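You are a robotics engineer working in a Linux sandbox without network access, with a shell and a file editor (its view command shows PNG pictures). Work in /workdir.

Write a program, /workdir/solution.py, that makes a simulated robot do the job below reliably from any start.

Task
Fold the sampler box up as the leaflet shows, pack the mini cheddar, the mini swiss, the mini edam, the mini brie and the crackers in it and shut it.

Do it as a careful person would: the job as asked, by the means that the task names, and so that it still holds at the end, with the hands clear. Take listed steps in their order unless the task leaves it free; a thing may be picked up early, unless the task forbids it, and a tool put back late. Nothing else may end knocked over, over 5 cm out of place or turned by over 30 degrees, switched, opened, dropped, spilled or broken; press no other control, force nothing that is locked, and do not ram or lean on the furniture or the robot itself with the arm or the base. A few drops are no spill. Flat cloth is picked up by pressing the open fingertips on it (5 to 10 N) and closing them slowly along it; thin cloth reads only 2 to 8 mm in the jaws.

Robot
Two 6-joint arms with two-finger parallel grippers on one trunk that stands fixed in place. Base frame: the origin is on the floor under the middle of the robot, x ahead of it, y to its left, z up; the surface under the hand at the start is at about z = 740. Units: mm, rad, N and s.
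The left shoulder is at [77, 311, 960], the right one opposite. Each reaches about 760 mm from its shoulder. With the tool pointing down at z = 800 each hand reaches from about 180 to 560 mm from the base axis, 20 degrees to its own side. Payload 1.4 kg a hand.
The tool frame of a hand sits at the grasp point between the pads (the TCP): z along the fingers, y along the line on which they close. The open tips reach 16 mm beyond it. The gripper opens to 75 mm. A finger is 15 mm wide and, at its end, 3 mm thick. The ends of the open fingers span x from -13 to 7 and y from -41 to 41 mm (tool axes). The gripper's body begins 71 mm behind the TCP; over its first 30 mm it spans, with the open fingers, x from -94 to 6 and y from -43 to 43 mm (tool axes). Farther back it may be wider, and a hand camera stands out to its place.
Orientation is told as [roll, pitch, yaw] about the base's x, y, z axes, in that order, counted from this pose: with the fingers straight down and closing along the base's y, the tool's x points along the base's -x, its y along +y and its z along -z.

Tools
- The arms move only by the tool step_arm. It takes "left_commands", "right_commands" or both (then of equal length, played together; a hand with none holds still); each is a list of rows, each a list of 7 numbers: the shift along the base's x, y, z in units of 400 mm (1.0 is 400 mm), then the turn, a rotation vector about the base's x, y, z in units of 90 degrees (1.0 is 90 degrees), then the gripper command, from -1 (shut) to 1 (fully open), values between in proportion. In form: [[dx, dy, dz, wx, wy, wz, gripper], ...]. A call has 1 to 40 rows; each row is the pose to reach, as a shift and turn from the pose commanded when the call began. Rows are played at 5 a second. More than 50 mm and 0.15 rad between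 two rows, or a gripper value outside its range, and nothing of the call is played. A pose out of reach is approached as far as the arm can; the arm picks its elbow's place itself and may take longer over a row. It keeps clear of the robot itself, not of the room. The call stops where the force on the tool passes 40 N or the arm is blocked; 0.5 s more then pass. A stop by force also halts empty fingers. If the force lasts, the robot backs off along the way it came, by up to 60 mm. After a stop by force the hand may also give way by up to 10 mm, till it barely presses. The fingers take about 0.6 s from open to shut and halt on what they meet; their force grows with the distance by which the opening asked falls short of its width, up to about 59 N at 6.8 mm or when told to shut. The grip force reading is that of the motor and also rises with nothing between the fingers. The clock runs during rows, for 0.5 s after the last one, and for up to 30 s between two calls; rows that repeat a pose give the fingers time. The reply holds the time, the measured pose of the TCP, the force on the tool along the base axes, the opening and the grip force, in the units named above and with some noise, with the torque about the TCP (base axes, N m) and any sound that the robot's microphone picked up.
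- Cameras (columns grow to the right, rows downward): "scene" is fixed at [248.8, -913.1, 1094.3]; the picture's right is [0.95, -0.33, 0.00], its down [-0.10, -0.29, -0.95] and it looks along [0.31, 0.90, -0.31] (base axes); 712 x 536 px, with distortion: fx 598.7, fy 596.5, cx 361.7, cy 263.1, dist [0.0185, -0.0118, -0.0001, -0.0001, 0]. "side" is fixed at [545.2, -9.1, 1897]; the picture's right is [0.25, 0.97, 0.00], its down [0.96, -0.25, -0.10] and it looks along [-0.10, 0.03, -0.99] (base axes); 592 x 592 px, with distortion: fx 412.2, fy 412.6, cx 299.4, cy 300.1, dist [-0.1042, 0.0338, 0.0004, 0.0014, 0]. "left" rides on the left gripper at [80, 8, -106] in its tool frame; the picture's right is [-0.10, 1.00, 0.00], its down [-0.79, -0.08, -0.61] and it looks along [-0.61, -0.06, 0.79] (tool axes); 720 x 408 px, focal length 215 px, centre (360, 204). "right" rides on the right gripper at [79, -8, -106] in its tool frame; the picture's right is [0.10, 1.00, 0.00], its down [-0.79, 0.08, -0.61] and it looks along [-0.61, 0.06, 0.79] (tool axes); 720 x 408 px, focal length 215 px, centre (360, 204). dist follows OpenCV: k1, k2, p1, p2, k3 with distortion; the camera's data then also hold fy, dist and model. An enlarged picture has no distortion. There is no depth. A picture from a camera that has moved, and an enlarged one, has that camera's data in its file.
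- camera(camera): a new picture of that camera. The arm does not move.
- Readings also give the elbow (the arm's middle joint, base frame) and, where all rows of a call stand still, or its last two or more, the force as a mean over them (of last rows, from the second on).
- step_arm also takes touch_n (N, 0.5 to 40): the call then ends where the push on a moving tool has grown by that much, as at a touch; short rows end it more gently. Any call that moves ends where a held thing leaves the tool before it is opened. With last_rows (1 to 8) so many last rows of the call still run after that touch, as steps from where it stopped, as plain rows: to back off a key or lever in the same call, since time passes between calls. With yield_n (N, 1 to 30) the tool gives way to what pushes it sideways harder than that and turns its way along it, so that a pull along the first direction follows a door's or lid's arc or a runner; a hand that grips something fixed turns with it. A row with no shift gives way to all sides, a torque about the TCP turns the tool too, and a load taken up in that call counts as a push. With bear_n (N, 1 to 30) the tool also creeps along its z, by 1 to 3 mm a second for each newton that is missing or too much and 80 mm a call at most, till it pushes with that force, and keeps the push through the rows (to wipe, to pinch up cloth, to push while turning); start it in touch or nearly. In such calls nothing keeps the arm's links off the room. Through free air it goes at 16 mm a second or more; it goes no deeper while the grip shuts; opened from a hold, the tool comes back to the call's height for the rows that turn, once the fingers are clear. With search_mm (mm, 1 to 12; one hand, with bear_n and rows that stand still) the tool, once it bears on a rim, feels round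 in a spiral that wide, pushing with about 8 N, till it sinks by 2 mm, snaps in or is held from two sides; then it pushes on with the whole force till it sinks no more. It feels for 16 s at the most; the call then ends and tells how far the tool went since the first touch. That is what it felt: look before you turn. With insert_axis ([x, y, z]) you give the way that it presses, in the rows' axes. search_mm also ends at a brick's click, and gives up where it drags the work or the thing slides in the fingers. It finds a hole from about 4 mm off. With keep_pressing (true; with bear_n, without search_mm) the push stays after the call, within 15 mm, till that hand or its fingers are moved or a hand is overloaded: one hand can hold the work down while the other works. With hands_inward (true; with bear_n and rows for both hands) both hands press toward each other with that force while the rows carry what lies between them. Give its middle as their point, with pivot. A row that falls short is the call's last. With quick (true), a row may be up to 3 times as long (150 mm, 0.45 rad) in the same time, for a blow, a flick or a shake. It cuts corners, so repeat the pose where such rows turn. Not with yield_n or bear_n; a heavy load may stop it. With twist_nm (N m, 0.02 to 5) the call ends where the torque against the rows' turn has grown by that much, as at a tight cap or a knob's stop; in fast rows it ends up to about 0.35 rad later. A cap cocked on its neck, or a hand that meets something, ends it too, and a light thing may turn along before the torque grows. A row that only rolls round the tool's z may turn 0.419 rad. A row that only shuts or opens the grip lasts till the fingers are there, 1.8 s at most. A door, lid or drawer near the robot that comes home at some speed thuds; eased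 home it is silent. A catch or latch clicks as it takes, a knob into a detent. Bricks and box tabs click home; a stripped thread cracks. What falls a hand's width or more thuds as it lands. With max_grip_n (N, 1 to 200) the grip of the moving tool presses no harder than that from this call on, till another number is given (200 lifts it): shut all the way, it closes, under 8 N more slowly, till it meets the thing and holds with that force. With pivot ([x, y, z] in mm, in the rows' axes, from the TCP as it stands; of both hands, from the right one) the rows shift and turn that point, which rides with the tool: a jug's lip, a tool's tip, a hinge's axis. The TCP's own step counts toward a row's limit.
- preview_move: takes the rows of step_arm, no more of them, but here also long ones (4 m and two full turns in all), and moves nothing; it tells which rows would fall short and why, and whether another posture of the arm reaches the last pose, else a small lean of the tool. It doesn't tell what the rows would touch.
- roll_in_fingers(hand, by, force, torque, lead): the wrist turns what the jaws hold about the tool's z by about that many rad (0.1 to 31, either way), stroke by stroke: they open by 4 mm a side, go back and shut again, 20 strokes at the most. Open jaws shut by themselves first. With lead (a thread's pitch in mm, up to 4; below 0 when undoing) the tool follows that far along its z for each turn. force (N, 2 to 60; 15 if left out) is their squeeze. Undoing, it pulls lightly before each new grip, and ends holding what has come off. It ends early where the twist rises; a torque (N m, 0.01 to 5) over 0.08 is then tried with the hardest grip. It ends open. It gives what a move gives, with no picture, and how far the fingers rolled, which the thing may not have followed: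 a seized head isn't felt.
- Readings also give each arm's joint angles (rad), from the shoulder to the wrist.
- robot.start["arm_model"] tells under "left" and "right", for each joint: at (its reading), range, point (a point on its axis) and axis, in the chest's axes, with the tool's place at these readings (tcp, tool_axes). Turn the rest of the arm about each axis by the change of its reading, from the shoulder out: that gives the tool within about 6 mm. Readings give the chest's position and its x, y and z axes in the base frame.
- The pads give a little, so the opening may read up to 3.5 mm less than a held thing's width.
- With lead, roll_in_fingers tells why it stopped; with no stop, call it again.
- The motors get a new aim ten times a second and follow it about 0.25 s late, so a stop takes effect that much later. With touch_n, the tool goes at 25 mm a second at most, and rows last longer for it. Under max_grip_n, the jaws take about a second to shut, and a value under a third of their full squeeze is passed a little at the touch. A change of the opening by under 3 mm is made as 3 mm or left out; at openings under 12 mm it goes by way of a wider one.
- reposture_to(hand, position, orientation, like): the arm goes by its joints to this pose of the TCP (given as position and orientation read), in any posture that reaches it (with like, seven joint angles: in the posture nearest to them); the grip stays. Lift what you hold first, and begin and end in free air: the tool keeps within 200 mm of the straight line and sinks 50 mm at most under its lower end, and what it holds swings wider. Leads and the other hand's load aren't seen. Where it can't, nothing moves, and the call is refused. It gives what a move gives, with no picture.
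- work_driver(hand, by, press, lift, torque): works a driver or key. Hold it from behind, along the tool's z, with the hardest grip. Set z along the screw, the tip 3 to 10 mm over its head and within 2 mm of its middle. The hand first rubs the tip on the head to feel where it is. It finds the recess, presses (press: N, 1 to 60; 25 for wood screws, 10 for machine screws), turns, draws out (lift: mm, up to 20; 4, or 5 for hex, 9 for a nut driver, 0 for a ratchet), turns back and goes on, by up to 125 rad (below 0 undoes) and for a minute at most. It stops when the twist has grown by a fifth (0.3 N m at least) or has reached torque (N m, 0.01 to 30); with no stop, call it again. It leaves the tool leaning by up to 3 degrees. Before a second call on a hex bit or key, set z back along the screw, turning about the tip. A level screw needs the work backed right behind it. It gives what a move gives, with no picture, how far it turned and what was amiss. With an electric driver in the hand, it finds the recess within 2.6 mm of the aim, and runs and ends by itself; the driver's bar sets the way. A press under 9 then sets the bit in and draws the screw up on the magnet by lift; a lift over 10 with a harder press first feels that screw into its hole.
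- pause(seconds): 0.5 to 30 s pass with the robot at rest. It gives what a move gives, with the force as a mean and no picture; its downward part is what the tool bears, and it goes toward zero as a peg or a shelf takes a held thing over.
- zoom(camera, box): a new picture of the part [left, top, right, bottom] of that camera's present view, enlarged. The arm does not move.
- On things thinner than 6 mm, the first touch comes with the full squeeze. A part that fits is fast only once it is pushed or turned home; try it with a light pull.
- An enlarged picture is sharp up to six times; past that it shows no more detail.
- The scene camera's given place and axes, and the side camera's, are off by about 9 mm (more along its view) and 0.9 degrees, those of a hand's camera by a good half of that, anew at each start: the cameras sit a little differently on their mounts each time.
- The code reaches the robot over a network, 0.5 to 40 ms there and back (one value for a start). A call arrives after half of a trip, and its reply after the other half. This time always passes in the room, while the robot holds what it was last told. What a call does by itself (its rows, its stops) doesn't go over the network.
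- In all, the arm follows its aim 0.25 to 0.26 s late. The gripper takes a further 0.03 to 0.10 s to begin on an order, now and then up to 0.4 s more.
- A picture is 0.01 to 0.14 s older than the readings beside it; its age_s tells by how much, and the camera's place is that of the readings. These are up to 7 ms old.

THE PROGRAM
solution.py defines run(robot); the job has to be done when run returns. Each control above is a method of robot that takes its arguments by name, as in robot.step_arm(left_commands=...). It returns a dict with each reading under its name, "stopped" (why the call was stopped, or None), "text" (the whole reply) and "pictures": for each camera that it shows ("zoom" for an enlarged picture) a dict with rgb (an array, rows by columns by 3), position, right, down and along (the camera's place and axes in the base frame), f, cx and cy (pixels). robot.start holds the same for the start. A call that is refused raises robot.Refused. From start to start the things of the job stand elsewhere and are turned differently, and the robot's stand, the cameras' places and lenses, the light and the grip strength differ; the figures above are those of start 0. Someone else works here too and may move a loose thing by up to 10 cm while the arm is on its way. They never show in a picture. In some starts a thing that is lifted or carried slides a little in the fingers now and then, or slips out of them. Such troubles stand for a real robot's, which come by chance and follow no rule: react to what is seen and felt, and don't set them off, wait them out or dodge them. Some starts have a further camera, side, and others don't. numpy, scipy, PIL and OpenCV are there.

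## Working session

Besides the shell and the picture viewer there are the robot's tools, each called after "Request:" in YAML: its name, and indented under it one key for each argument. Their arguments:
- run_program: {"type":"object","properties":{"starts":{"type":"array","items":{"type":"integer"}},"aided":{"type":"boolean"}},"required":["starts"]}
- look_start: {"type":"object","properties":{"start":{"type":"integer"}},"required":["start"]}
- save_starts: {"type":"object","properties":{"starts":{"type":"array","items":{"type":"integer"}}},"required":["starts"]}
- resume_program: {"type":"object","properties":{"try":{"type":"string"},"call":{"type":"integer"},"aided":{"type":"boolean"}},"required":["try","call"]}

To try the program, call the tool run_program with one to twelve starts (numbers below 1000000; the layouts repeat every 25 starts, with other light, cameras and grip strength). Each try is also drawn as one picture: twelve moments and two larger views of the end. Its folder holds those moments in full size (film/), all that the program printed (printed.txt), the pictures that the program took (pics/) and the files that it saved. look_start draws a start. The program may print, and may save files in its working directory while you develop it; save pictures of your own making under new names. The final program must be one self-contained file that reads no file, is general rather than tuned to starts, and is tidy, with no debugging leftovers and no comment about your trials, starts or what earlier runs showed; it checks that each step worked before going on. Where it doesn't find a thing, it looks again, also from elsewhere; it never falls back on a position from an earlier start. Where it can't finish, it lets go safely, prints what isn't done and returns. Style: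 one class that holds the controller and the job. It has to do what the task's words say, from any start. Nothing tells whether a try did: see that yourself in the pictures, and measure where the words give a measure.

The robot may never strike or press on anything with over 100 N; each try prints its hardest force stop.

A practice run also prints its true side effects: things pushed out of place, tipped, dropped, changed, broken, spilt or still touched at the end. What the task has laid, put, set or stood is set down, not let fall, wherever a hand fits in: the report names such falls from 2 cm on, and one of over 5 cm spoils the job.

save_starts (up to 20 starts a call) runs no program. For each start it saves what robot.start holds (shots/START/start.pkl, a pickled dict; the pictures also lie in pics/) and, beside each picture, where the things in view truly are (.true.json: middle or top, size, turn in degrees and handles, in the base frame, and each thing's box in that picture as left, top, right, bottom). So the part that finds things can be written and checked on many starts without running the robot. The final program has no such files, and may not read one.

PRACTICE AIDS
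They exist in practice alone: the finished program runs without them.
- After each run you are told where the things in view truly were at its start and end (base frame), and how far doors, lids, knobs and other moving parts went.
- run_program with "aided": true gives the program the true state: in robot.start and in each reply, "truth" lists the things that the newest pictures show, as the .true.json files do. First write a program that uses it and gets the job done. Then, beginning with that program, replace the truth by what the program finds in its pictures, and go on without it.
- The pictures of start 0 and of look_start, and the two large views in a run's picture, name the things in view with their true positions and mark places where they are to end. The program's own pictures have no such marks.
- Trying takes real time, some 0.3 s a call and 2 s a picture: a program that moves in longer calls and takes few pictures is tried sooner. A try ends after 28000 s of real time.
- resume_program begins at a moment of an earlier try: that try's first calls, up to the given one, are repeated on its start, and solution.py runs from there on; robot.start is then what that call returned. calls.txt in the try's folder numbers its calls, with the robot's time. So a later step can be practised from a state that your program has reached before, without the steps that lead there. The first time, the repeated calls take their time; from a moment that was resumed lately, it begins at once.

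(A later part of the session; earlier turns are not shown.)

Request:
run_program:
  starts: [253,261,262,263,265,266,267,268,270,273]
  aided: true

```text
start 253: the program ran to its end; ended at 2720 s after 3600 calls; force stops 0; side effects: none; picture: runs/105_start253/film.png
truly, at the start (base frame, mm): sampler box middle [441.0, -62.0, 741.0], turned -166.0 degrees; mini cheddar middle [425.0, 234.0, 751.0], turned -41.0 degrees; sampler box inside top [441.0, -63.0, 743.0], turned -166.0 degrees; mini swiss middle [297.0, -288.0, 751.0], turned -74.0 degrees; mini edam middle [635.0, 233.0, 751.0], turned -65.0 degrees; mini brie middle [505.0, 339.0, 751.0], turned -116.0 degrees; crackers middle [574.0, -518.0, 751.0], turned -179.0 degrees; sampler box right back ear middle [353.0, -216.0, 741.0], turned to 0.0 degrees (shut 90.0, open 0.0); sampler box back wall middle [473.0, -186.0, 741.0], turned to -0.0 degrees (shut 90.0, open 0.0); sampler box right lid wing middle [395.0, -336.0, 741.0], turned to 0.0 degrees (shut 90.0, open 0.0); sampler box right side middle [322.0, -92.0, 741.0], turned to 0.0 degrees (shut 90.0, open 0.0); sampler box lid middle [503.0, -305.0, 741.0], turned to 0.0 degrees (shut 90.0, open 0.0); sampler box inner wall middle [395.0, 120.0, 741.0], turned to 0.0 degrees (shut 90.0, open 0.0); sampler box right front ear middle [290.0, 32.0, 741.0], turned to -0.0 degrees (shut 90.0, open 0.0); sampler box wall top middle [402.0, 92.0, 741.0], turned to -0.0 degrees (shut 90.0, open 0.0); sampler box front wall middle [409.0, 63.0, 741.0], turned to -0.0 degrees (shut 90.0, open 0.0)
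truly, at the end (base frame, mm): sampler box middle [412.0, 214.0, 741.0], turned -179.0 degrees; mini cheddar middle [425.0, 180.0, 754.0], turned 0.0 degrees; sampler box inside top [412.0, 212.0, 743.0], turned -179.0 degrees; mini swiss middle [366.0, 231.0, 754.0], turned -172.0 degrees; mini edam middle [457.0, 239.0, 754.0], turned -2.0 degrees; mini brie middle [454.0, 141.0, 754.0], turned 4.0 degrees; crackers middle [379.0, 138.0, 754.0], turned -178.0 degrees; sampler box lid flap middle [411.0, 262.0, 929.0], turned to -55.0 degrees (shut 90.0, open 0.0); sampler box right lid wing middle [321.0, 198.0, 836.0], turned to 92.1 degrees (shut 90.0, open 0.0); sampler box wall top middle [410.0, 312.0, 795.0], turned to 85.8 degrees (shut 90.0, open 0.0); sampler box front wall middle [410.0, 316.0, 768.0], turned to 89.5 degrees (shut 90.0, open 0.0); sampler box inner wall middle [410.0, 309.0, 769.0], turned to 93.4 degrees (shut 90.0, open 0.0); sampler box lid middle [413.0, 184.0, 850.0], turned to 61.5 degrees (shut 90.0, open 0.0); sampler box right side middle [315.0, 212.0, 768.0], turned to 89.5 degrees (shut 90.0, open 0.0); sampler box left front ear middle [478.0, 313.0, 768.0], turned to 89.6 degrees (shut 90.0, open 0.0); sampler box left lid wing middle [503.0, 201.0, 836.0], turned to 94.0 degrees (shut 90.0, open 0.0)
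truly, parts that move: sampler box right back ear turns from 90 (shut) to 0 (open) degrees: 0 at the start, -76.1 to 161.6 on the way, 89.1 at the end; sampler box back wall turns from 90 (shut) to 0 (open) degrees: -0 at the start, -0.8 to 90.5 on the way, 82.8 at the end; sampler box right lid wing turns from 90 (shut) to 0 (open) degrees: 0 at the start, 0 to 172 on the way, 92.1 at the end; sampler box right side turns from 90 (shut) to 0 (open) degrees: 0 at the start, 0 to 160.5 on the way, 89.5 at the end; sampler box lid turns from 90 (shut) to 0 (open) degrees: 0 at the start, -1.6 to 93.1 on the way, 61.5 at the end; sampler box inner wall turns from 90 (shut) to 0 (open) degrees: 0 at the start, -0.2 to 109.4 on the way, 93.4 at the end; sampler box right front ear turns from 90 (shut) to 0 (open) degrees: -0 at the start, -76.2 to 172 on the way, 89.6 at the end; sampler box wall top turns from 90 (shut) to 0 (open) degrees: -0 at the start, -0.7 to 103.3 on the way, 85.8 at the end

start 261: the program ran to its end; ended at 1931 s after 2452 calls; force stops 1, the hardest at 40 N; side effects: none; picture: runs/105_start261/film.png
truly, at the start (base frame, mm): sampler box middle [418.0, 6.0, 741.0], turned -168.0 degrees; mini cheddar middle [612.0, 175.0, 751.0], turned -37.0 degrees; sampler box inside top [418.0, 4.0, 743.0], turned -168.0 degrees; mini swiss middle [495.0, -439.0, 751.0], turned -144.0 degrees; mini edam middle [639.0, 376.0, 751.0], turned 49.0 degrees; mini brie middle [384.0, 341.0, 751.0], turned 163.0 degrees; crackers middle [702.0, -331.0, 751.0], turned 104.0 degrees; sampler box inner wall middle [378.0, 189.0, 741.0], turned to 0.0 degrees (shut 90.0, open 0.0); sampler box wall top middle [384.0, 160.0,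 741.0], turned to -0.0 degrees (shut 90.0, open 0.0); sampler box front wall middle [390.0, 131.0, 741.0], turned to -0.0 degrees (shut 90.0, open 0.0); sampler box right front ear middle [270.0, 104.0, 741.0], turned to -0.0 degrees (shut 90.0, open 0.0); sampler box left front ear middle [511.0, 157.0, 741.0], turned to -0.0 degrees (shut 90.0, open 0.0); sampler box right side middle [298.0, -21.0, 741.0], turned to 0.0 degrees (shut 90.0, open 0.0); sampler box left side middle [538.0, 32.0, 741.0], turned to 0.0 degrees (shut 90.0, open 0.0); sampler box lid flap middle [497.0, -356.0, 741.0], turned to 0.0 degrees (shut 90.0, open 0.0); sampler box right lid wing middle [362.0, -268.0, 741.0], turned to 0.0 degrees (shut 90.0, open 0.0)
truly, at the end (base frame, mm): sampler box middle [403.0, 21.0, 741.0], turned -180.0 degrees; mini cheddar middle [411.0, 21.0, 754.0], turned 0.0 degrees; sampler box inside top [403.0, 19.0, 743.0], turned -180.0 degrees; mini swiss middle [358.0, 67.0, 754.0], turned 179.0 degrees; mini edam middle [443.0, -28.0, 754.0], turned 0.0 degrees; mini brie middle [444.0, 71.0, 754.0], turned -2.0 degrees; crackers middle [361.0, -30.0, 754.0], turned -180.0 degrees; sampler box wall top middle [402.0, 120.0, 795.0], turned to 80.4 degrees (shut 90.0, open 0.0); sampler box right front ear middle [335.0, 119.0, 768.0], turned to 89.6 degrees (shut 90.0, open 0.0); sampler box front wall middle [402.0, 123.0, 768.0], turned to 89.5 degrees (shut 90.0, open 0.0); sampler box inner wall middle [402.0, 116.0, 770.0], turned to 98.7 degrees (shut 90.0, open 0.0); sampler box lid flap middle [402.0, 112.0, 766.0], turned to 87.6 degrees (shut 90.0, open 0.0); sampler box right back ear middle [336.0, -78.0, 768.0], turned to 89.6 degrees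 (shut 90.0, open 0.0); sampler box back wall middle [403.0, -81.0, 768.0], turned to 89.5 degrees (shut 90.0, open 0.0); sampler box right side middle [306.0, 21.0, 768.0], turned to 89.5 degrees (shut 90.0, open 0.0); sampler box right lid wing middle [312.0, 18.0, 770.0], turned to 93.5 degrees (shut 90.0, open 0.0)
truly, parts that move: sampler box inner wall turns from 90 (shut) to 0 (open) degrees: 0 at the start, -0.3 to 109.7 on the way, 98.7 at the end; sampler box wall top turns from 90 (shut) to 0 (open) degrees: -0 at the start, -0.9 to 100.4 on the way, 80.4 at the end; sampler box front wall turns from 90 (shut) to 0 (open) degrees: -0 at the start, -0.1 to 90.8 on the way, 89.5 at the end; sampler box right front ear turns from 90 (shut) to 0 (open) degrees: -0 at the start, -54 to 172 on the way, 89.6 at the end; sampler box left front ear turns from 90 (shut) to 0 (open) degrees: -0 at the start, -75.3 to 165.1 on the way, 89.6 at the end; sampler box right side turns from 90 (shut) to 0 (open) degrees: 0 at the start, 0 to 153.7 on the way, 89.5 at the end; sampler box left side turns from 90 (shut) to 0 (open) degrees: 0 at the start, 0 to 160.1 on the way, 89.5 at the end; sampler box lid flap turns from 90 (shut) to 0 (open) degrees: 0 at the start, 0 to 108.5 on the way, 87.6 at the end

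start 262: the program ran to its end; ended at 2057 s after 2506 calls; force stops 1, the hardest at 40 N; side effects: none; picture: runs/105_start262/film.png
truly, at the start (base frame, mm): sampler box middle [369.0, 131.0, 741.0], turned -165.0 degrees; mini cheddar middle [345.0, 432.0, 751.0], turned -4.0 degrees; sampler box inside top [369.0, 129.0, 743.0], turned -165.0 degrees; mini swiss middle [311.0, -275.0, 751.0], turned -152.0 degrees; mini edam middle [326.0, 520.0, 751.0], turned 56.0 degrees; mini brie middle [459.0, 601.0, 751.0], turned 132.0 degrees; crackers middle [448.0, -350.0, 751.0], turned 170.0 degrees; sampler box wall top middle [327.0, 283.0, 741.0], turned to -0.0 degrees (shut 90.0, open 0.0); sampler box front wall middle [335.0, 254.0, 741.0], turned to -0.0 degrees (shut 90.0, open 0.0); sampler box inner wall middle [319.0, 311.0, 741.0], turned to 0.0 degrees (shut 90.0, open 0.0); sampler box right front ear middle [217.0, 221.0, 741.0], turned to -0.0 degrees (shut 90.0, open 0.0); sampler box left front ear middle [454.0, 286.0, 741.0], turned to -0.0 degrees (shut 90.0, open 0.0); sampler box lid flap middle [467.0, -226.0, 741.0], turned to 0.0 degrees (shut 90.0, open 0.0); sampler box right side middle [250.0, 98.0, 741.0], turned to 0.0 degrees (shut 90.0, open 0.0); sampler box right lid wing middle [328.0, -145.0, 741.0], turned to 0.0 degrees (shut 90.0, open 0.0); sampler box left side middle [488.0, 163.0, 741.0], turned to 0.0 degrees (shut 90.0, open 0.0)
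truly, at the end (base frame, mm): sampler box middle [386.0, 53.0, 741.0], turned 176.0 degrees; mini cheddar middle [397.0, 49.0, 754.0], turned -4.0 degrees; sampler box inside top [386.0, 52.0, 743.0], turned 176.0 degrees; mini swiss middle [348.0, 100.0, 754.0], turned 175.0 degrees; mini edam middle [420.0, 0.0, 754.0], turned -5.0 degrees; mini brie middle [426.0, 94.0, 754.0], turned -5.0 degrees; crackers middle [342.0, 4.0, 754.0], turned -4.0 degrees; sampler box wall top middle [392.0, 152.0, 795.0], turned to 81.6 degrees (shut 90.0, open 0.0); sampler box front wall middle [393.0, 155.0, 768.0], turned to 89.6 degrees (shut 90.0, open 0.0); sampler box inner wall middle [392.0, 148.0, 769.0], turned to 98.5 degrees (shut 90.0, open 0.0); sampler box lid flap middle [392.0, 144.0, 766.0], turned to 84.4 degrees (shut 90.0, open 0.0); sampler box left front ear middle [460.0, 147.0, 768.0], turned to 89.6 degrees (shut 90.0, open 0.0); sampler box right side middle [289.0, 60.0, 768.0], turned to 89.9 degrees (shut 90.0, open 0.0); sampler box right lid wing middle [293.0, 55.0, 770.0], turned to 88.7 degrees (shut 90.0, open 0.0); sampler box lid middle [385.0, 46.0, 791.0], turned to 94.2 degrees (shut 90.0, open 0.0); sampler box right back ear middle [312.0, -40.0, 768.0], turned to 89.5 degrees (shut 90.0, open 0.0)
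truly, parts that move: sampler box wall top turns from 90 (shut) to 0 (open) degrees: -0 at the start, -0.5 to 103.7 on the way, 81.6 at the end; sampler box front wall turns from 90 (shut) to 0 (open) degrees: -0 at the start, -0.1 to 91.3 on the way, 89.6 at the end; sampler box inner wall turns from 90 (shut) to 0 (open) degrees: 0 at the start, -0.1 to 109.2 on the way, 98.5 at the end; sampler box right front ear turns from 90 (shut) to 0 (open) degrees: -0 at the start, -74.5 to 172 on the way, 89.6 at the end; sampler box left front ear turns from 90 (shut) to 0 (open) degrees: -0 at the start, -53.8 to 166.6 on the way, 89.6 at the end; sampler box lid flap turns from 90 (shut) to 0 (open) degrees: 0 at the start, 0 to 106.7 on the way, 84.4 at the end; sampler box right side turns from 90 (shut) to 0 (open) degrees: 0 at the start, 0 to 159.7 on the way, 89.9 at the end; sampler box right lid wing turns from 90 (shut) to 0 (open) degrees: 0 at the start, 0 to 172 on the way, 88.7 at the end

start 263: the program ran to its end; ended at 1898 s after 2416 calls; force stops 0; side effects: none; picture: runs/105_start263/film.png
truly, at the start (base frame, mm): sampler box middle [457.0, 6.0, 741.0], turned 156.0 degrees; mini cheddar middle [539.0, 316.0, 751.0], turned 102.0 degrees; sampler box inside top [456.0, 5.0, 743.0], turned 156.0 degrees; mini swiss middle [415.0, -426.0, 751.0], turned -148.0 degrees; mini edam middle [431.0, 365.0, 751.0], turned -24.0 degrees; mini brie middle [730.0, 206.0, 751.0], turned -147.0 degrees; crackers middle [515.0, -585.0, 751.0], turned 32.0 degrees; sampler box right side middle [345.0, 57.0, 741.0], turned to 0.0 degrees (shut 90.0, open 0.0); sampler box right front ear middle [398.0, 173.0, 741.0], turned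 to -0.0 degrees (shut 90.0, open 0.0); sampler box right lid wing middle [249.0, -179.0, 741.0], turned to 0.0 degrees (shut 90.0, open 0.0); sampler box right back ear middle [292.0, -59.0, 741.0], turned to 0.0 degrees (shut 90.0, open 0.0); sampler box front wall middle [510.0, 123.0, 741.0], turned to -0.0 degrees (shut 90.0, open 0.0); sampler box lid middle [353.0, -222.0, 741.0], turned to 0.0 degrees (shut 90.0, open 0.0); sampler box wall top middle [523.0, 150.0, 741.0], turned to -0.0 degrees (shut 90.0, open 0.0); sampler box back wall middle [404.0, -110.0, 741.0], turned to -0.0 degrees (shut 90.0, open 0.0); sampler box inner wall middle [535.0, 177.0, 741.0], turned to 0.0 degrees (shut 90.0, open 0.0)
truly, at the end (base frame, mm): sampler box middle [408.0, 22.0, 741.0], turned 179.0 degrees; mini cheddar middle [416.0, 22.0, 754.0], turned -1.0 degrees; sampler box inside top [408.0, 20.0, 743.0], turned 179.0 degrees; mini swiss middle [449.0, -29.0, 754.0], turned -2.0 degrees; mini edam middle [367.0, 67.0, 754.0], turned 175.0 degrees; mini brie middle [448.0, 70.0, 754.0], turned -2.0 degrees; crackers middle [361.0, -29.0, 754.0], turned 0.0 degrees; sampler box wall top middle [409.0, 120.0, 795.0], turned to 80.8 degrees (shut 90.0, open 0.0); sampler box front wall middle [409.0, 124.0, 768.0], turned to 89.5 degrees (shut 90.0, open 0.0); sampler box inner wall middle [409.0, 117.0, 770.0], turned to 98.4 degrees (shut 90.0, open 0.0); sampler box lid flap middle [409.0, 113.0, 766.0], turned to 86.8 degrees (shut 90.0, open 0.0); sampler box left front ear middle [477.0, 119.0, 768.0], turned to 89.6 degrees (shut 90.0, open 0.0); sampler box right back ear middle [339.0, -75.0, 768.0], turned to 89.5 degrees (shut 90.0, open 0.0); sampler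 box back wall middle [406.0, -80.0, 768.0], turned to 88.8 degrees (shut 90.0, open 0.0); sampler box right side middle [311.0, 23.0, 768.0], turned to 89.5 degrees (shut 90.0, open 0.0); sampler box right lid wing middle [317.0, 20.0, 770.0], turned to 93.9 degrees (shut 90.0, open 0.0)
truly, parts that move: sampler box right side turns from 90 (shut) to 0 (open) degrees: 0 at the start, 0 to 150.9 on the way, 89.5 at the end; sampler box right front ear turns from 90 (shut) to 0 (open) degrees: -0 at the start, -40 to 168.7 on the way, 89.6 at the end; sampler box right lid wing turns from 90 (shut) to 0 (open) degrees: 0 at the start, 0 to 172 on the way, 93.9 at the end; sampler box right back ear turns from 90 (shut) to 0 (open) degrees: 0 at the start, -40 to 166.7 on the way, 89.5 at the end; sampler box front wall turns from 90 (shut) to 0 (open) degrees: -0 at the start, -0.1 to 91.3 on the way, 89.5 at the end; sampler box lid turns from 90 (shut) to 0 (open) degrees: 0 at the start, -1.6 to 93.2 on the way, 93.2 at the end; sampler box wall top turns from 90 (shut) to 0 (open) degrees: -0 at the start, -0.1 to 103.7 on the way, 80.8 at the end; sampler box back wall turns from 90 (shut) to 0 (open) degrees: -0 at the start, -0.4 to 90.5 on the way, 88.8 at the end

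start 265: the program ran to its end; ended at 2224 s after 2887 calls; force stops 1, the hardest at 40 N; side effects: none; picture: runs/105_start265/film.png
truly, at the start (base frame, mm): sampler box middle [321.0, 64.0, 741.0], turned 156.0 degrees; mini cheddar middle [277.0, 318.0, 751.0], turned 115.0 degrees; sampler box inside top [320.0, 63.0, 743.0], turned 156.0 degrees; mini swiss middle [452.0, -368.0, 751.0], turned 2.0 degrees; mini edam middle [355.0, 513.0, 751.0], turned 156.0 degrees; mini brie middle [603.0, 252.0, 751.0], turned 96.0 degrees; crackers middle [265.0, -492.0, 751.0], turned 69.0 degrees; sampler box right front ear middle [260.0, 231.0, 741.0], turned to -0.0 degrees (shut 90.0, open 0.0); sampler box front wall middle [373.0, 182.0, 741.0], turned to -0.0 degrees (shut 90.0, open 0.0); sampler box wall top middle [385.0, 209.0, 741.0], turned to -0.0 degrees (shut 90.0, open 0.0); sampler box right side middle [208.0, 114.0, 741.0], turned to 0.0 degrees (shut 90.0, open 0.0); sampler box inner wall middle [396.0, 236.0, 741.0], turned to -0.0 degrees (shut 90.0, open 0.0); sampler box lid flap middle [172.0, -274.0, 741.0], turned to 0.0 degrees (shut 90.0, open 0.0); sampler box left lid wing middle [321.0, -214.0, 741.0], turned to 0.0 degrees (shut 90.0, open 0.0); sampler box left front ear middle [485.0, 131.0, 741.0], turned to -0.0 degrees (shut 90.0, open 0.0); sampler box left side middle [433.0, 15.0, 741.0], turned to -0.0 degrees (shut 90.0, open 0.0)
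truly, at the end (base frame, mm): sampler box middle [418.0, 45.0, 741.0], turned 165.0 degrees; mini cheddar middle [426.0, 41.0, 754.0], turned 165.0 degrees; sampler box inside top [418.0, 43.0, 743.0], turned 165.0 degrees; mini swiss middle [471.0, 81.0, 754.0], turned -16.0 degrees; mini edam middle [391.0, 99.0, 754.0], turned 165.0 degrees; mini brie middle [448.0, -14.0, 754.0], turned -17.0 degrees; crackers middle [364.0, 3.0, 754.0], turned 166.0 degrees; sampler box wall top middle [444.0, 140.0, 795.0], turned to 83.3 degrees (shut 90.0, open 0.0); sampler box front wall middle [445.0, 143.0, 768.0], turned to 89.5 degrees (shut 90.0, open 0.0); sampler box inner wall middle [443.0, 137.0, 769.0], turned to 96.6 degrees (shut 90.0, open 0.0); sampler box lid flap middle [442.0, 133.0, 766.0], turned to 86.6 degrees (shut 90.0, open 0.0); sampler box right side middle [325.0, 70.0, 768.0], turned to 89.5 degrees (shut 90.0, open 0.0); sampler box right lid wing middle [328.0, 67.0, 770.0], turned to 88.1 degrees (shut 90.0, open 0.0); sampler box left front ear middle [509.0, 122.0, 768.0], turned to 89.6 degrees (shut 90.0, open 0.0); sampler box lid middle [417.0, 40.0, 791.0], turned to 92.6 degrees (shut 90.0, open 0.0); sampler box back wall middle [391.0, -53.0, 768.0], turned to 89.4 degrees (shut 90.0, open 0.0)
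truly, parts that move: sampler box right front ear turns from 90 (shut) to 0 (open) degrees: -0 at the start, -73.5 to 172 on the way, 89.6 at the end; sampler box front wall turns from 90 (shut) to 0 (open) degrees: -0 at the start, -0.1 to 90.5 on the way, 89.5 at the end; sampler box wall top turns from 90 (shut) to 0 (open) degrees: -0 at the start, -0.3 to 102.1 on the way, 83.3 at the end; sampler box right side turns from 90 (shut) to 0 (open) degrees: 0 at the start, 0 to 159.5 on the way, 89.5 at the end; sampler box inner wall turns from 90 (shut) to 0 (open) degrees: -0 at the start, -0.1 to 111.5 on the way, 96.6 at the end; sampler box lid flap turns from 90 (shut) to 0 (open) degrees: 0 at the start, 0 to 105.3 on the way, 86.6 at the end; sampler box left lid wing turns from 90 (shut) to 0 (open) degrees: 0 at the start, 0 to 172 on the way, 89.2 at the end; sampler box left front ear turns from 90 (shut) to 0 (open) degrees: -0 at the start, -74.9 to 172 on the way, 89.6 at the end

start 266: the program ran to its end; ended at 1824 s after 2318 calls; force stops 0; side effects: none; picture: runs/105_start266/film.png
truly, at the start (base frame, mm): sampler box middle [472.0, 34.0, 741.0], turned 167.0 degrees; mini cheddar middle [367.0, 348.0, 751.0], turned 68.0 degrees; sampler box inside top [471.0, 33.0, 743.0], turned 167.0 degrees; mini swiss middle [590.0, -463.0, 751.0], turned -112.0 degrees; mini edam middle [758.0, 275.0, 751.0], turned 6.0 degrees; mini brie middle [585.0, 476.0, 751.0], turned -5.0 degrees; crackers middle [715.0, -23.0, 751.0], turned 75.0 degrees; sampler box right back ear middle [323.0, -61.0, 741.0], turned to 0.0 degrees (shut 90.0, open 0.0); sampler box right side middle [352.0, 63.0, 741.0], turned to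 0.0 degrees (shut 90.0, open 0.0); sampler box right front ear middle [381.0, 187.0, 741.0], turned to -0.0 degrees (shut 90.0, open 0.0); sampler box right lid wing middle [303.0, -187.0, 741.0], turned to 0.0 degrees (shut 90.0, open 0.0); sampler box back wall middle [442.0, -90.0, 741.0], turned to -0.0 degrees (shut 90.0, open 0.0); sampler box wall top middle [508.0, 188.0, 741.0], turned to -0.0 degrees (shut 90.0, open 0.0); sampler box front wall middle [501.0, 159.0, 741.0], turned to -0.0 degrees (shut 90.0, open 0.0); sampler box inner wall middle [515.0, 217.0, 741.0], turned to 0.0 degrees (shut 90.0, open 0.0); sampler box lid middle [414.0, -210.0, 741.0], turned to 0.0 degrees (shut 90.0, open 0.0)
truly, at the end (base frame, mm): sampler box middle [396.0, 19.0, 741.0], turned -179.0 degrees; mini cheddar middle [405.0, 17.0, 754.0], turned 0.0 degrees; sampler box inside top [396.0, 17.0, 743.0], turned -179.0 degrees; mini swiss middle [435.0, 66.0, 754.0], turned 2.0 degrees; mini edam middle [439.0, -30.0, 754.0], turned 0.0 degrees; mini brie middle [353.0, 65.0, 754.0], turned 180.0 degrees; crackers middle [352.0, -29.0, 754.0], turned 1.0 degrees; sampler box wall top middle [394.0, 117.0, 795.0], turned to 80.4 degrees (shut 90.0, open 0.0); sampler box right front ear middle [327.0, 116.0, 768.0], turned to 89.6 degrees (shut 90.0, open 0.0); sampler box front wall middle [394.0, 121.0, 768.0], turned to 89.6 degrees (shut 90.0, open 0.0); sampler box inner wall middle [394.0, 113.0, 770.0], turned to 98.8 degrees (shut 90.0, open 0.0); sampler box lid flap middle [394.0, 110.0, 766.0], turned to 88.3 degrees (shut 90.0, open 0.0); sampler box right back ear middle [330.0, -81.0, 768.0], turned to 89.6 degrees (shut 90.0, open 0.0); sampler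 box back wall middle [397.0, -83.0, 768.0], turned to 90.1 degrees (shut 90.0, open 0.0); sampler box left back ear middle [465.0, -79.0, 768.0], turned to 89.6 degrees (shut 90.0, open 0.0)
truly, parts that move: sampler box right back ear turns from 90 (shut) to 0 (open) degrees: 0 at the start, -69.2 to 172 on the way, 89.6 at the end; sampler box right side turns from 90 (shut) to 0 (open) degrees: 0 at the start, 0 to 157.9 on the way, 89.4 at the end; sampler box right front ear turns from 90 (shut) to 0 (open) degrees: -0 at the start, -69.2 to 172 on the way, 89.6 at the end; sampler box right lid wing turns from 90 (shut) to 0 (open) degrees: 0 at the start, 0 to 171.7 on the way, 88.1 at the end; sampler box back wall turns from 90 (shut) to 0 (open) degrees: -0 at the start, -0.5 to 90.5 on the way, 90.1 at the end; sampler box wall top turns from 90 (shut) to 0 (open) degrees: -0 at the start, -1.7 to 97.2 on the way, 80.4 at the end; sampler box front wall turns from 90 (shut) to 0 (open) degrees: -0 at the start, -0.2 to 89.9 on the way, 89.6 at the end; sampler box inner wall turns from 90 (shut) to 0 (open) degrees: 0 at the start, -0.1 to 107 on the way, 98.8 at the end

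start 267: the program ran to its end; ended at 1649 s after 2145 calls; force stops 0; side effects: none; picture: runs/105_start267/film.png
truly, at the start (base frame, mm): sampler box middle [493.0, -59.0, 741.0], turned 2.0 degrees; mini cheddar middle [388.0, 489.0, 751.0], turned -136.0 degrees; sampler box inside top [493.0, -57.0, 743.0], turned 2.0 degrees; mini swiss middle [461.0, -412.0, 751.0], turned 115.0 degrees; mini edam middle [411.0, 383.0, 751.0], turned 10.0 degrees; mini brie middle [535.0, 397.0, 751.0], turned 25.0 degrees; crackers middle [626.0, -411.0, 751.0], turned 2.0 degrees; sampler box left front ear middle [374.0, -190.0, 741.0], turned to -0.0 degrees (shut 90.0, open 0.0); sampler box left side middle [370.0, -63.0, 741.0], turned to 0.0 degrees (shut 90.0, open 0.0); sampler box front wall middle [497.0, -187.0, 741.0], turned to -0.0 degrees (shut 90.0, open 0.0); sampler box wall top middle [498.0, -217.0, 741.0], turned to -0.0 degrees (shut 90.0, open 0.0); sampler box inner wall middle [499.0, -247.0, 741.0], turned to 0.0 degrees (shut 90.0, open 0.0); sampler box left lid wing middle [372.0, 192.0, 741.0], turned to 0.0 degrees (shut 90.0, open 0.0); sampler box left back ear middle [366.0, 65.0, 741.0], turned to 0.0 degrees (shut 90.0, open 0.0); sampler box right front ear middle [620.0, -183.0, 741.0], turned to -0.0 degrees (shut 90.0, open 0.0); sampler box back wall middle [489.0, 69.0, 741.0], turned to -0.0 degrees (shut 90.0, open 0.0)
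truly, at the end (base frame, mm): sampler box middle [401.0, -24.0, 741.0], turned 0.0 degrees; mini cheddar middle [409.0, -21.0, 754.0], turned 179.0 degrees; sampler box inside top [401.0, -22.0, 743.0], turned 0.0 degrees; mini swiss middle [443.0, -68.0, 754.0], turned 0.0 degrees; mini edam middle [360.0, -69.0, 754.0], turned 177.0 degrees; mini brie middle [444.0, 26.0, 754.0], turned 0.0 degrees; crackers middle [359.0, 24.0, 754.0], turned 1.0 degrees; sampler box left front ear middle [335.0, -123.0, 768.0], turned to 89.6 degrees (shut 90.0, open 0.0); sampler box wall top middle [402.0, -122.0, 795.0], turned to 81.5 degrees (shut 90.0, open 0.0); sampler box front wall middle [402.0, -126.0, 768.0], turned to 89.5 degrees (shut 90.0, open 0.0); sampler box inner wall middle [402.0, -119.0, 769.0], turned to 97.7 degrees (shut 90.0, open 0.0); sampler box lid flap middle [402.0, -115.0, 766.0], turned to 88.1 degrees (shut 90.0, open 0.0); sampler box left back ear middle [334.0, 74.0, 768.0], turned to 89.6 degrees (shut 90.0, open 0.0); sampler box back wall middle [401.0, 78.0, 768.0], turned to 89.9 degrees (shut 90.0, open 0.0); sampler box right front ear middle [469.0, -122.0, 768.0], turned to 89.6 degrees (shut 90.0, open 0.0); sampler box right back ear middle [469.0, 75.0, 768.0], turned to 89.6 degrees (shut 90.0, open 0.0)
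truly, parts that move: sampler box left front ear turns from 90 (shut) to 0 (open) degrees: -0 at the start, -77.6 to 170.5 on the way, 89.6 at the end; sampler box left side turns from 90 (shut) to 0 (open) degrees: 0 at the start, 0 to 160.9 on the way, 89.8 at the end; sampler box front wall turns from 90 (shut) to 0 (open) degrees: -0 at the start, -0.4 to 90.6 on the way, 89.5 at the end; sampler box wall top turns from 90 (shut) to 0 (open) degrees: -0 at the start, -0 to 104.3 on the way, 81.5 at the end; sampler box inner wall turns from 90 (shut) to 0 (open) degrees: 0 at the start, 0 to 106.6 on the way, 97.7 at the end; sampler box left lid wing turns from 90 (shut) to 0 (open) degrees: 0 at the start, 0 to 172 on the way, 93.6 at the end; sampler box left back ear turns from 90 (shut) to 0 (open) degrees: 0 at the start, -77.6 to 172 on the way, 89.6 at the end; sampler box right front ear turns from 90 (shut) to 0 (open) degrees: -0 at the start, -74.8 to 172 on the way, 89.6 at the end

start 268: the program ran to its end; ended at 1790 s after 2342 calls; force stops 0; side effects: none; picture: runs/105_start268/film.png
truly, at the start (base frame, mm): sampler box middle [457.0, 105.0, 741.0], turned 176.0 degrees; mini cheddar middle [676.0, 394.0, 751.0], turned 152.0 degrees; sampler box inside top [457.0, 104.0, 743.0], turned 176.0 degrees; mini swiss middle [365.0, -424.0, 751.0], turned 167.0 degrees; mini edam middle [548.0, 463.0, 751.0], turned -150.0 degrees; mini brie middle [418.0, 430.0, 751.0], turned -96.0 degrees; crackers middle [546.0, -354.0, 751.0], turned -103.0 degrees; sampler box lid flap middle [428.0, -263.0, 741.0], turned to 0.0 degrees (shut 90.0, open 0.0); sampler box right lid wing middle [325.0, -140.0, 741.0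], turned to 0.0 degrees (shut 90.0, open 0.0); sampler box right front ear middle [344.0, 242.0, 741.0], turned to -0.0 degrees (shut 90.0, open 0.0); sampler box lid middle [437.0, -145.0, 741.0], turned to 0.0 degrees (shut 90.0, open 0.0); sampler box inner wall middle [471.0, 292.0, 741.0], turned to 0.0 degrees (shut 90.0, open 0.0); sampler box wall top middle [469.0, 263.0, 741.0], turned to -0.0 degrees (shut 90.0, open 0.0); sampler box front wall middle [467.0, 233.0, 741.0], turned to -0.0 degrees (shut 90.0, open 0.0); sampler box left lid wing middle [550.0, -157.0, 741.0], turned to 0.0 degrees (shut 90.0, open 0.0)
truly, at the end (base frame, mm): sampler box middle [424.0, 26.0, 741.0], turned 179.0 degrees; mini cheddar middle [434.0, 25.0, 754.0], turned 179.0 degrees; sampler box inside top [424.0, 24.0, 743.0], turned 179.0 degrees; mini swiss middle [462.0, -24.0, 754.0], turned -1.0 degrees; mini edam middle [381.0, 73.0, 754.0], turned 177.0 degrees; mini brie middle [465.0, 71.0, 754.0], turned -1.0 degrees; crackers middle [381.0, -25.0, 754.0], turned -1.0 degrees; sampler box right front ear middle [358.0, 125.0, 768.0], turned to 89.6 degrees (shut 90.0, open 0.0); sampler box wall top middle [426.0, 124.0, 795.0], turned to 82.0 degrees (shut 90.0, open 0.0); sampler box front wall middle [426.0, 128.0, 768.0], turned to 89.5 degrees (shut 90.0, open 0.0); sampler box inner wall middle [426.0, 120.0, 769.0], turned to 97.1 degrees (shut 90.0, open 0.0); sampler box lid flap middle [426.0, 117.0, 766.0], turned to 88.5 degrees (shut 90.0, open 0.0); sampler box right back ear middle [355.0, -71.0, 768.0], turned to 89.7 degrees (shut 90.0, open 0.0); sampler box back wall middle [422.0, -76.0, 768.0], turned to 90.2 degrees (shut 90.0, open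 0.0); sampler box right side middle [327.0, 27.0, 768.0], turned to 89.4 degrees (shut 90.0, open 0.0)
truly, parts that move: sampler box lid flap turns from 90 (shut) to 0 (open) degrees: 0 at the start, 0 to 110.9 on the way, 88.5 at the end; sampler box right lid wing turns from 90 (shut) to 0 (open) degrees: 0 at the start, 0 to 172 on the way, 94.3 at the end; sampler box right front ear turns from 90 (shut) to 0 (open) degrees: -0 at the start, -75.7 to 172 on the way, 89.6 at the end; sampler box lid turns from 90 (shut) to 0 (open) degrees: 0 at the start, -3.1 to 91.8 on the way, 91.8 at the end; sampler box inner wall turns from 90 (shut) to 0 (open) degrees: 0 at the start, -0.2 to 109 on the way, 97.1 at the end; sampler box wall top turns from 90 (shut) to 0 (open) degrees: -0 at the start, -2 to 104.5 on the way, 82 at the end; sampler box front wall turns from 90 (shut) to 0 (open) degrees: -0 at the start, -0.3 to 90.7 on the way, 89.5 at the end; sampler box left lid wing turns from 90 (shut) to 0 (open) degrees: 0 at the start, 0 to 172 on the way, 98.1 at the end

start 270: the program ran to its end; ended at 1915 s after 2402 calls; force stops 0; side effects: none; picture: runs/105_start270/film.png
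truly, at the start (base frame, mm): sampler box middle [465.0, 153.0, 741.0], turned 154.0 degrees; mini cheddar middle [480.0, 525.0, 751.0], turned 127.0 degrees; sampler box inside top [464.0, 151.0, 743.0], turned 154.0 degrees; mini swiss middle [405.0, -333.0, 751.0], turned 59.0 degrees; mini edam middle [717.0, 319.0, 751.0], turned 106.0 degrees; mini brie middle [581.0, 527.0, 751.0], turned 137.0 degrees; crackers middle [627.0, -333.0, 751.0], turned -1.0 degrees; sampler box lid flap middle [301.0, -178.0, 741.0], turned to 0.0 degrees (shut 90.0, open 0.0); sampler box right front ear middle [412.0, 322.0, 741.0], turned to -0.0 degrees (shut 90.0, open 0.0); sampler box left lid wing middle [453.0, -126.0, 741.0], turned to 0.0 degrees (shut 90.0, open 0.0); sampler box lid middle [354.0, -72.0, 741.0], turned to 0.0 degrees (shut 90.0, open 0.0); sampler box right side middle [355.0, 208.0, 741.0], turned to 0.0 degrees (shut 90.0, open 0.0)
truly, at the end (base frame, mm): sampler box middle [406.0, 22.0, 741.0], turned -180.0 degrees; mini cheddar middle [416.0, 22.0, 754.0], turned 0.0 degrees; sampler box inside top [406.0, 20.0, 743.0], turned -180.0 degrees; mini swiss middle [444.0, -27.0, 754.0], turned 1.0 degrees; mini edam middle [366.0, 67.0, 754.0], turned 178.0 degrees; mini brie middle [442.0, 70.0, 754.0], turned -1.0 degrees; crackers middle [365.0, -28.0, 754.0], turned 0.0 degrees; sampler box wall top middle [406.0, 121.0, 795.0], turned to 80.5 degrees (shut 90.0, open 0.0); sampler box right front ear middle [339.0, 120.0, 768.0], turned to 89.6 degrees (shut 90.0, open 0.0); sampler box front wall middle [406.0, 124.0, 768.0], turned to 89.6 degrees (shut 90.0, open 0.0); sampler box inner wall middle [406.0, 117.0, 770.0], turned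 to 98.7 degrees (shut 90.0, open 0.0); sampler box lid flap middle [406.0, 113.0, 766.0], turned to 87.9 degrees (shut 90.0, open 0.0); sampler box right back ear middle [340.0, -77.0, 768.0], turned to 89.6 degrees (shut 90.0, open 0.0); sampler box back wall middle [407.0, -80.0, 768.0], turned to 89.7 degrees (shut 90.0, open 0.0); sampler box right side middle [310.0, 21.0, 768.0], turned to 90.1 degrees (shut 90.0, open 0.0); sampler box right lid wing middle [314.0, 19.0, 770.0], turned to 88.3 degrees (shut 90.0, open 0.0)
truly, parts that move: sampler box lid flap turns from 90 (shut) to 0 (open) degrees: 0 at the start, 0 to 108.9 on the way, 87.9 at the end; sampler box right front ear turns from 90 (shut) to 0 (open) degrees: -0 at the start, -76.9 to 172 on the way, 89.6 at the end; sampler box left lid wing turns from 90 (shut) to 0 (open) degrees: 0 at the start, 0 to 172 on the way, 99 at the end; sampler box lid turns from 90 (shut) to 0 (open) degrees: 0 at the start, -1.8 to 92.3 on the way, 92.3 at the end; sampler box right side turns from 90 (shut) to 0 (open) degrees: 0 at the start, 0 to 160.7 on the way, 90.1 at the end; sampler box front wall turns from 90 (shut) to 0 (open) degrees: -0 at the start, -0.1 to 90.7 on the way, 89.6 at the end; sampler box wall top turns from 90 (shut) to 0 (open) degrees: -0 at the start, -0.6 to 102.3 on the way, 80.5 at the end; sampler box inner wall turns from 90 (shut) to 0 (open) degrees: 0 at the start, -0.1 to 109.1 on the way, 98.7 at the end

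start 273: the program ran to its end; ended at 2158 s after 2687 calls; force stops 0; side effects: none; picture: runs/105_start273/film.png
truly, at the start (base frame, mm): sampler box middle [467.0, 56.0, 741.0], turned 160.0 degrees; mini cheddar middle [377.0, 421.0, 751.0], turned 145.0 degrees; sampler box inside top [466.0, 55.0, 743.0], turned 160.0 degrees; mini swiss middle [407.0, -398.0, 751.0], turned -67.0 degrees; mini edam middle [377.0, 296.0, 751.0], turned 5.0 degrees; mini brie middle [666.0, 57.0, 751.0], turned 72.0 degrees; crackers middle [641.0, -381.0, 751.0], turned 109.0 degrees; sampler box right lid wing middle [275.0, -146.0, 741.0], turned to 0.0 degrees (shut 90.0, open 0.0); sampler box right back ear middle [308.0, -23.0, 741.0], turned to 0.0 degrees (shut 90.0, open 0.0); sampler box lid middle [383.0, -180.0, 741.0], turned to 0.0 degrees (shut 90.0, open 0.0); sampler box back wall middle [424.0, -65.0, 741.0], turned to -0.0 degrees (shut 90.0, open 0.0); sampler box lid flap middle [343.0, -292.0, 741.0], turned to 0.0 degrees (shut 90.0, open 0.0); sampler box right side middle [351.0, 98.0, 741.0], turned to 0.0 degrees (shut 90.0, open 0.0); sampler box left lid wing middle [488.0, -222.0, 741.0], turned to 0.0 degrees (shut 90.0, open 0.0); sampler box left back ear middle [540.0, -105.0, 741.0], turned to 0.0 degrees (shut 90.0, open 0.0); sampler box right front ear middle [394.0, 218.0, 741.0], turned to -0.0 degrees (shut 90.0, open 0.0)
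truly, at the end (base frame, mm): sampler box middle [410.0, 23.0, 741.0], turned -179.0 degrees; mini cheddar middle [411.0, 24.0, 754.0], turned -179.0 degrees; sampler box inside top [410.0, 21.0, 743.0], turned -179.0 degrees; mini swiss middle [448.0, 68.0, 754.0], turned 0.0 degrees; mini edam middle [367.0, 67.0, 754.0], turned 178.0 degrees; mini brie middle [448.0, -25.0, 754.0], turned 2.0 degrees; crackers middle [368.0, -29.0, 754.0], turned 180.0 degrees; sampler box right front ear middle [342.0, 121.0, 768.0], turned to 89.6 degrees (shut 90.0, open 0.0); sampler box wall top middle [409.0, 121.0, 795.0], turned to 80.4 degrees (shut 90.0, open 0.0); sampler box front wall middle [409.0, 125.0, 768.0], turned to 89.6 degrees (shut 90.0, open 0.0); sampler box inner wall middle [409.0, 118.0, 770.0], turned to 98.7 degrees (shut 90.0, open 0.0); sampler box right back ear middle [344.0, -76.0, 768.0], turned to 89.5 degrees (shut 90.0, open 0.0); sampler box lid flap middle [409.0, 113.0, 766.0], turned to 85.6 degrees (shut 90.0, open 0.0); sampler box back wall middle [411.0, -80.0, 768.0], turned to 87.8 degrees (shut 90.0, open 0.0); sampler box left front ear middle [476.0, 122.0, 768.0], turned to 89.6 degrees (shut 90.0, open 0.0); sampler box left back ear middle [478.0, -75.0, 768.0], turned to 89.6 degrees (shut 90.0, open 0.0)
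truly, parts that move: sampler box right lid wing turns from 90 (shut) to 0 (open) degrees: 0 at the start, 0 to 172 on the way, 94.5 at the end; sampler box right back ear turns from 90 (shut) to 0 (open) degrees: 0 at the start, -69.8 to 172 on the way, 89.5 at the end; sampler box lid turns from 90 (shut) to 0 (open) degrees: 0 at the start, -3.6 to 94.2 on the way, 94.2 at the end; sampler box back wall turns from 90 (shut) to 0 (open) degrees: -0 at the start, -0.4 to 90.5 on the way, 87.8 at the end; sampler box lid flap turns from 90 (shut) to 0 (open) degrees: 0 at the start, 0 to 111.3 on the way, 85.6 at the end; sampler box right side turns from 90 (shut) to 0 (open) degrees: 0 at the start, 0 to 158.4 on the way, 89.9 at the end; sampler box left lid wing turns from 90 (shut) to 0 (open) degrees: 0 at the start, 0 to 172 on the way, 98.3 at the end; sampler box left back ear turns from 90 (shut) to 0 (open) degrees: 0 at the start, -72.2 to 172 on the way, 89.6 at the end
```

```bash
cd /workdir; cp -r src src_105; tail -48 runs/105_start253/log.txt | cut -c1-330; ls runs/105_start253/*.jpg; grep -c SETBACK runs/105_*/log.txt
```

```text
@1839 t=1468 fold the back wall 3.6 r2.0 alo=-30,fli=-1,ske=0,lea=45,pit=0 | l1.4 spo=[__0_-70],hea=0,pit=15
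   -> back=32 [settle 4]
@1909 t=1516 make way to pack 4.8 l4.2 alo=0,fli=1,pit=0
   ->
@1946 t=1540 pack the crackers 4.0 r3.1 pla=[_572_-519____0],gri=[_1_23__0] | r1.6 pla=[361_-31___6],gri=[_1_23__0]
   -> [settle 4] 39.7/47.2/0.0 39.7/41.5/2.4
@1998 t=1580 pack the edam 3.6 l1.1 pla=[633_232__-1],gri=[_1_33_14] | l1.4 pla=[443__66___6],gri=[_1_33_14]
   -> 42.0/54.0/0.1 42.0/46.4/6.4
@2042 t=1616 pack the swiss 4.2 r3.9 pla=[_313_-456___-2],gri=[_-1___0_-14] | r1.3 pla=[361__65___3],gri=[_-1___0_-14]
   -> [settle 4] 42.0/54.0/0.1 42.0/46.4/5.8
@2092 t=1657 pack the brie 3.7 l4.3 pla=[535_456___2],gri=[__1__33_-14] | l1.4 pla=[443_-30___6],gri=[__1__33_-14]
   -> 44.0/56.4/0.3 44.0/48.1/3.6
     goods: brie off 10
@2140 t=1696 pack the cheddar 3.7 l3.8 pla=[409_420__-1],gri=[-1_23__0] | l1.2 pla=[413__18___3],gri=[-1_23__0]
   SETBACK 2171 cheddar has slipped pack/carry/set_down 36.0/54.1/0.0 36.0/51.4/2.5
   ->
@2181 t=1730 pack the cheddar 4.0 l3.4 pla=[410_420__-1],gri=[_1_12__0] | l1.3 pla=[413__18___6],gri=[_1_12__0]
   -> [fix l [0 5 0]] 36.0/49.0/0.1 36.0/39.9/6.1
@2229 t=1767 shut the lid 2.8 r2.0 alo=-62,fli=-1,ske=0,lea=55,pit=20 | l4.6 til=38,spi=315,ske=0 | l1.1 alo=25,fli=1,sla=36,pit=30 | r4.3 til=38,spi=180,ske=0
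   -> (397,45,176) off [-5.  26.  -4.3] back=83 lid=60 flap=0 be+=76 be-=76 w-=86 TRUE be+=89 [settle 5]
@2445 t=1911 shut the lid 4.1 r4.8 til=48,spi=225,ske=0 | l4.1 til=28,spi=0,ske=0 | l2.6 alo=0,fli=1,sla=45,pit=0 | r3.8 til=28,spi=135,ske=0
   -> (398,51,176) off [ 1.5  6.  -0.5] flap=72 TRUE flap=-21 TRUE be+=89
@2543 t=1980 shut the lid 3.4 r3.8 til=38,spi=270,ske=25 | l4.5 til=48,spi=45,ske=25 | l2.7 alo=-25,fli=1,sla=36,pit=15 | r4.2 til=38,spi=270,ske=25
   -> (398,59,175) off [-0.5  8.2 -0.5] TRUE flap=-23 TRUE be+=89
@2627 t=2042 shut the lid 2.7 r3.6 til=48,spi=90,ske=-25 | l2.8 til=28,spi=270,ske=-25 | l2.4 alo=50,fli=1,sla=36,pit=0 | r2.1 til=48,spi=90,ske=-25
   -> (391,102,174) off [-6.5 42.9 -0.9] back=54 lid=55 flap=0 be+=82 be-=82 w-=95 TRUE flap=-30
@2757 t=2128 make way to shut the lid 4.8 l2.7 alo=0,fli=1,pit=0
   -> be+=72 TRUE flap=-30 TRUE be+=87
@2794 t=2152 shut the lid 2.2 r3.1 til=58,spi=180,ske=-25 | l3.7 til=58,spi=90,ske=0 | l2.4 alo=-50,fli=1,sla=45,pit=15 | r3.6 til=58,spi=45,ske=-25
   -> (406,68,182) off [ 1.  46.9  2. ] back=50 be+=79 TRUE flap=-29 TRUE be+=87
@2942 t=2255 make way to shut the lid 4.2 l3.5 alo=-40,fli=1,pit=15
   -> be+=90 TRUE flap=-29
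@2971 t=2277 shut the lid 1.0 r1.1 til=28,spi=225,ske=25 | l1.3 til=48,spi=225,ske=-25 | l1.5 alo=50,fli=1,sla=45,pit=-15 | r3.4 til=28,spi=225,ske=25
   -> (410,65,189) off [ 5.5  6.  -0.6] back=84 lid=64 flap=112 be+=77 w-=84 TRUE flap=-25 TRUE be+=89
@3087 t=2360 make way to shut the lid 3.7 l1.8 alo=40,fli=1,pit=-15
   SETBACK 3110 row 2 (left): blocked bring_box/shift/follow/follow/play [3110 STOP row 2 (left): blocked]
   -> (412,46,183) off [  2.  -18.5  -6.9] flap=10 TRUE flap=-31 TRUE be+=89
@3120 t=2386 shut the lid 0.7 r4.0 til=58,spi=90,ske=0 | l4.2 til=38,spi=0,ske=25 | l2.5 alo=0,fli=1,sla=36,pit=30 | r4.3 til=58,spi=90,ske=0
   -> (408,92,180) off [-4.  45.5 -2.4] back=50 lid=52 flap=0 w-=96 TRUE flap=-31 [settle 5]
@3220 t=2457 shut the lid -0.3 r2.2 til=38,spi=225,ske=-25 | l3.5 til=48,spi=270,ske=0 | l2.7 alo=25,fli=1,sla=45,pit=0 | r3.5 til=38,spi=135,ske=-25
   -> (407,136,178) off [-0.6 44.  -2.3] TRUE flap=-31 TRUE (404,135,178)
@3370 t=2559 shut the lid -1.2 r3.0 til=48,spi=180,ske=0 | l2.5 til=58,spi=315,ske=25 | l2.6 alo=-25,fli=1,sla=45,pit=30 | r3.5 til=48,spi=135,ske=25
   -> (408,177,178) off [ 0.3 41.5  0.1] w-=62 TRUE flap=-31 TRUE w-=96 [settle 4] [fix r [ 1 -3  1]]
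@3480 t=2636 shut the lid -1.9 r2.5 til=58,spi=45,ske=0 | l1.5 til=38,spi=225,ske=0 | l2.7 alo=-50,fli=1,sla=36,pit=15 | r3.7 til=28,spi=45,ske=0
   -> (410,211,181) off [ 2.6 34.   3. ] back=82 lid=63 be-=77 w-=86 TRUE flap=-55 TRUE w-=94
@3592 t=2718 shut the lid -2.3 r1.6 til=28,spi=0,ske=-25 | l1.9 til=38,spi=270,ske=25 | l1.4 alo=-25,fli=1,sla=36,pit=0 | r1.3 til=28,spi=0,ske=-25
END Stuck('shut the lid')
end t=2718 calls=3600 cpu=241 mb=377
runs/105_start253/sb2171.jpg
runs/105_start253/sb3110.jpg
runs/105_start253/log.txt:2
runs/105_start261/log.txt:2
runs/105_start262/log.txt:3
runs/105_start263/log.txt:2
runs/105_start265/log.txt:3
runs/105_start266/log.txt:0
runs/105_start267/log.txt:1
runs/105_start268/log.txt:1
runs/105_start270/log.txt:1
runs/105_start273/log.txt:1
```

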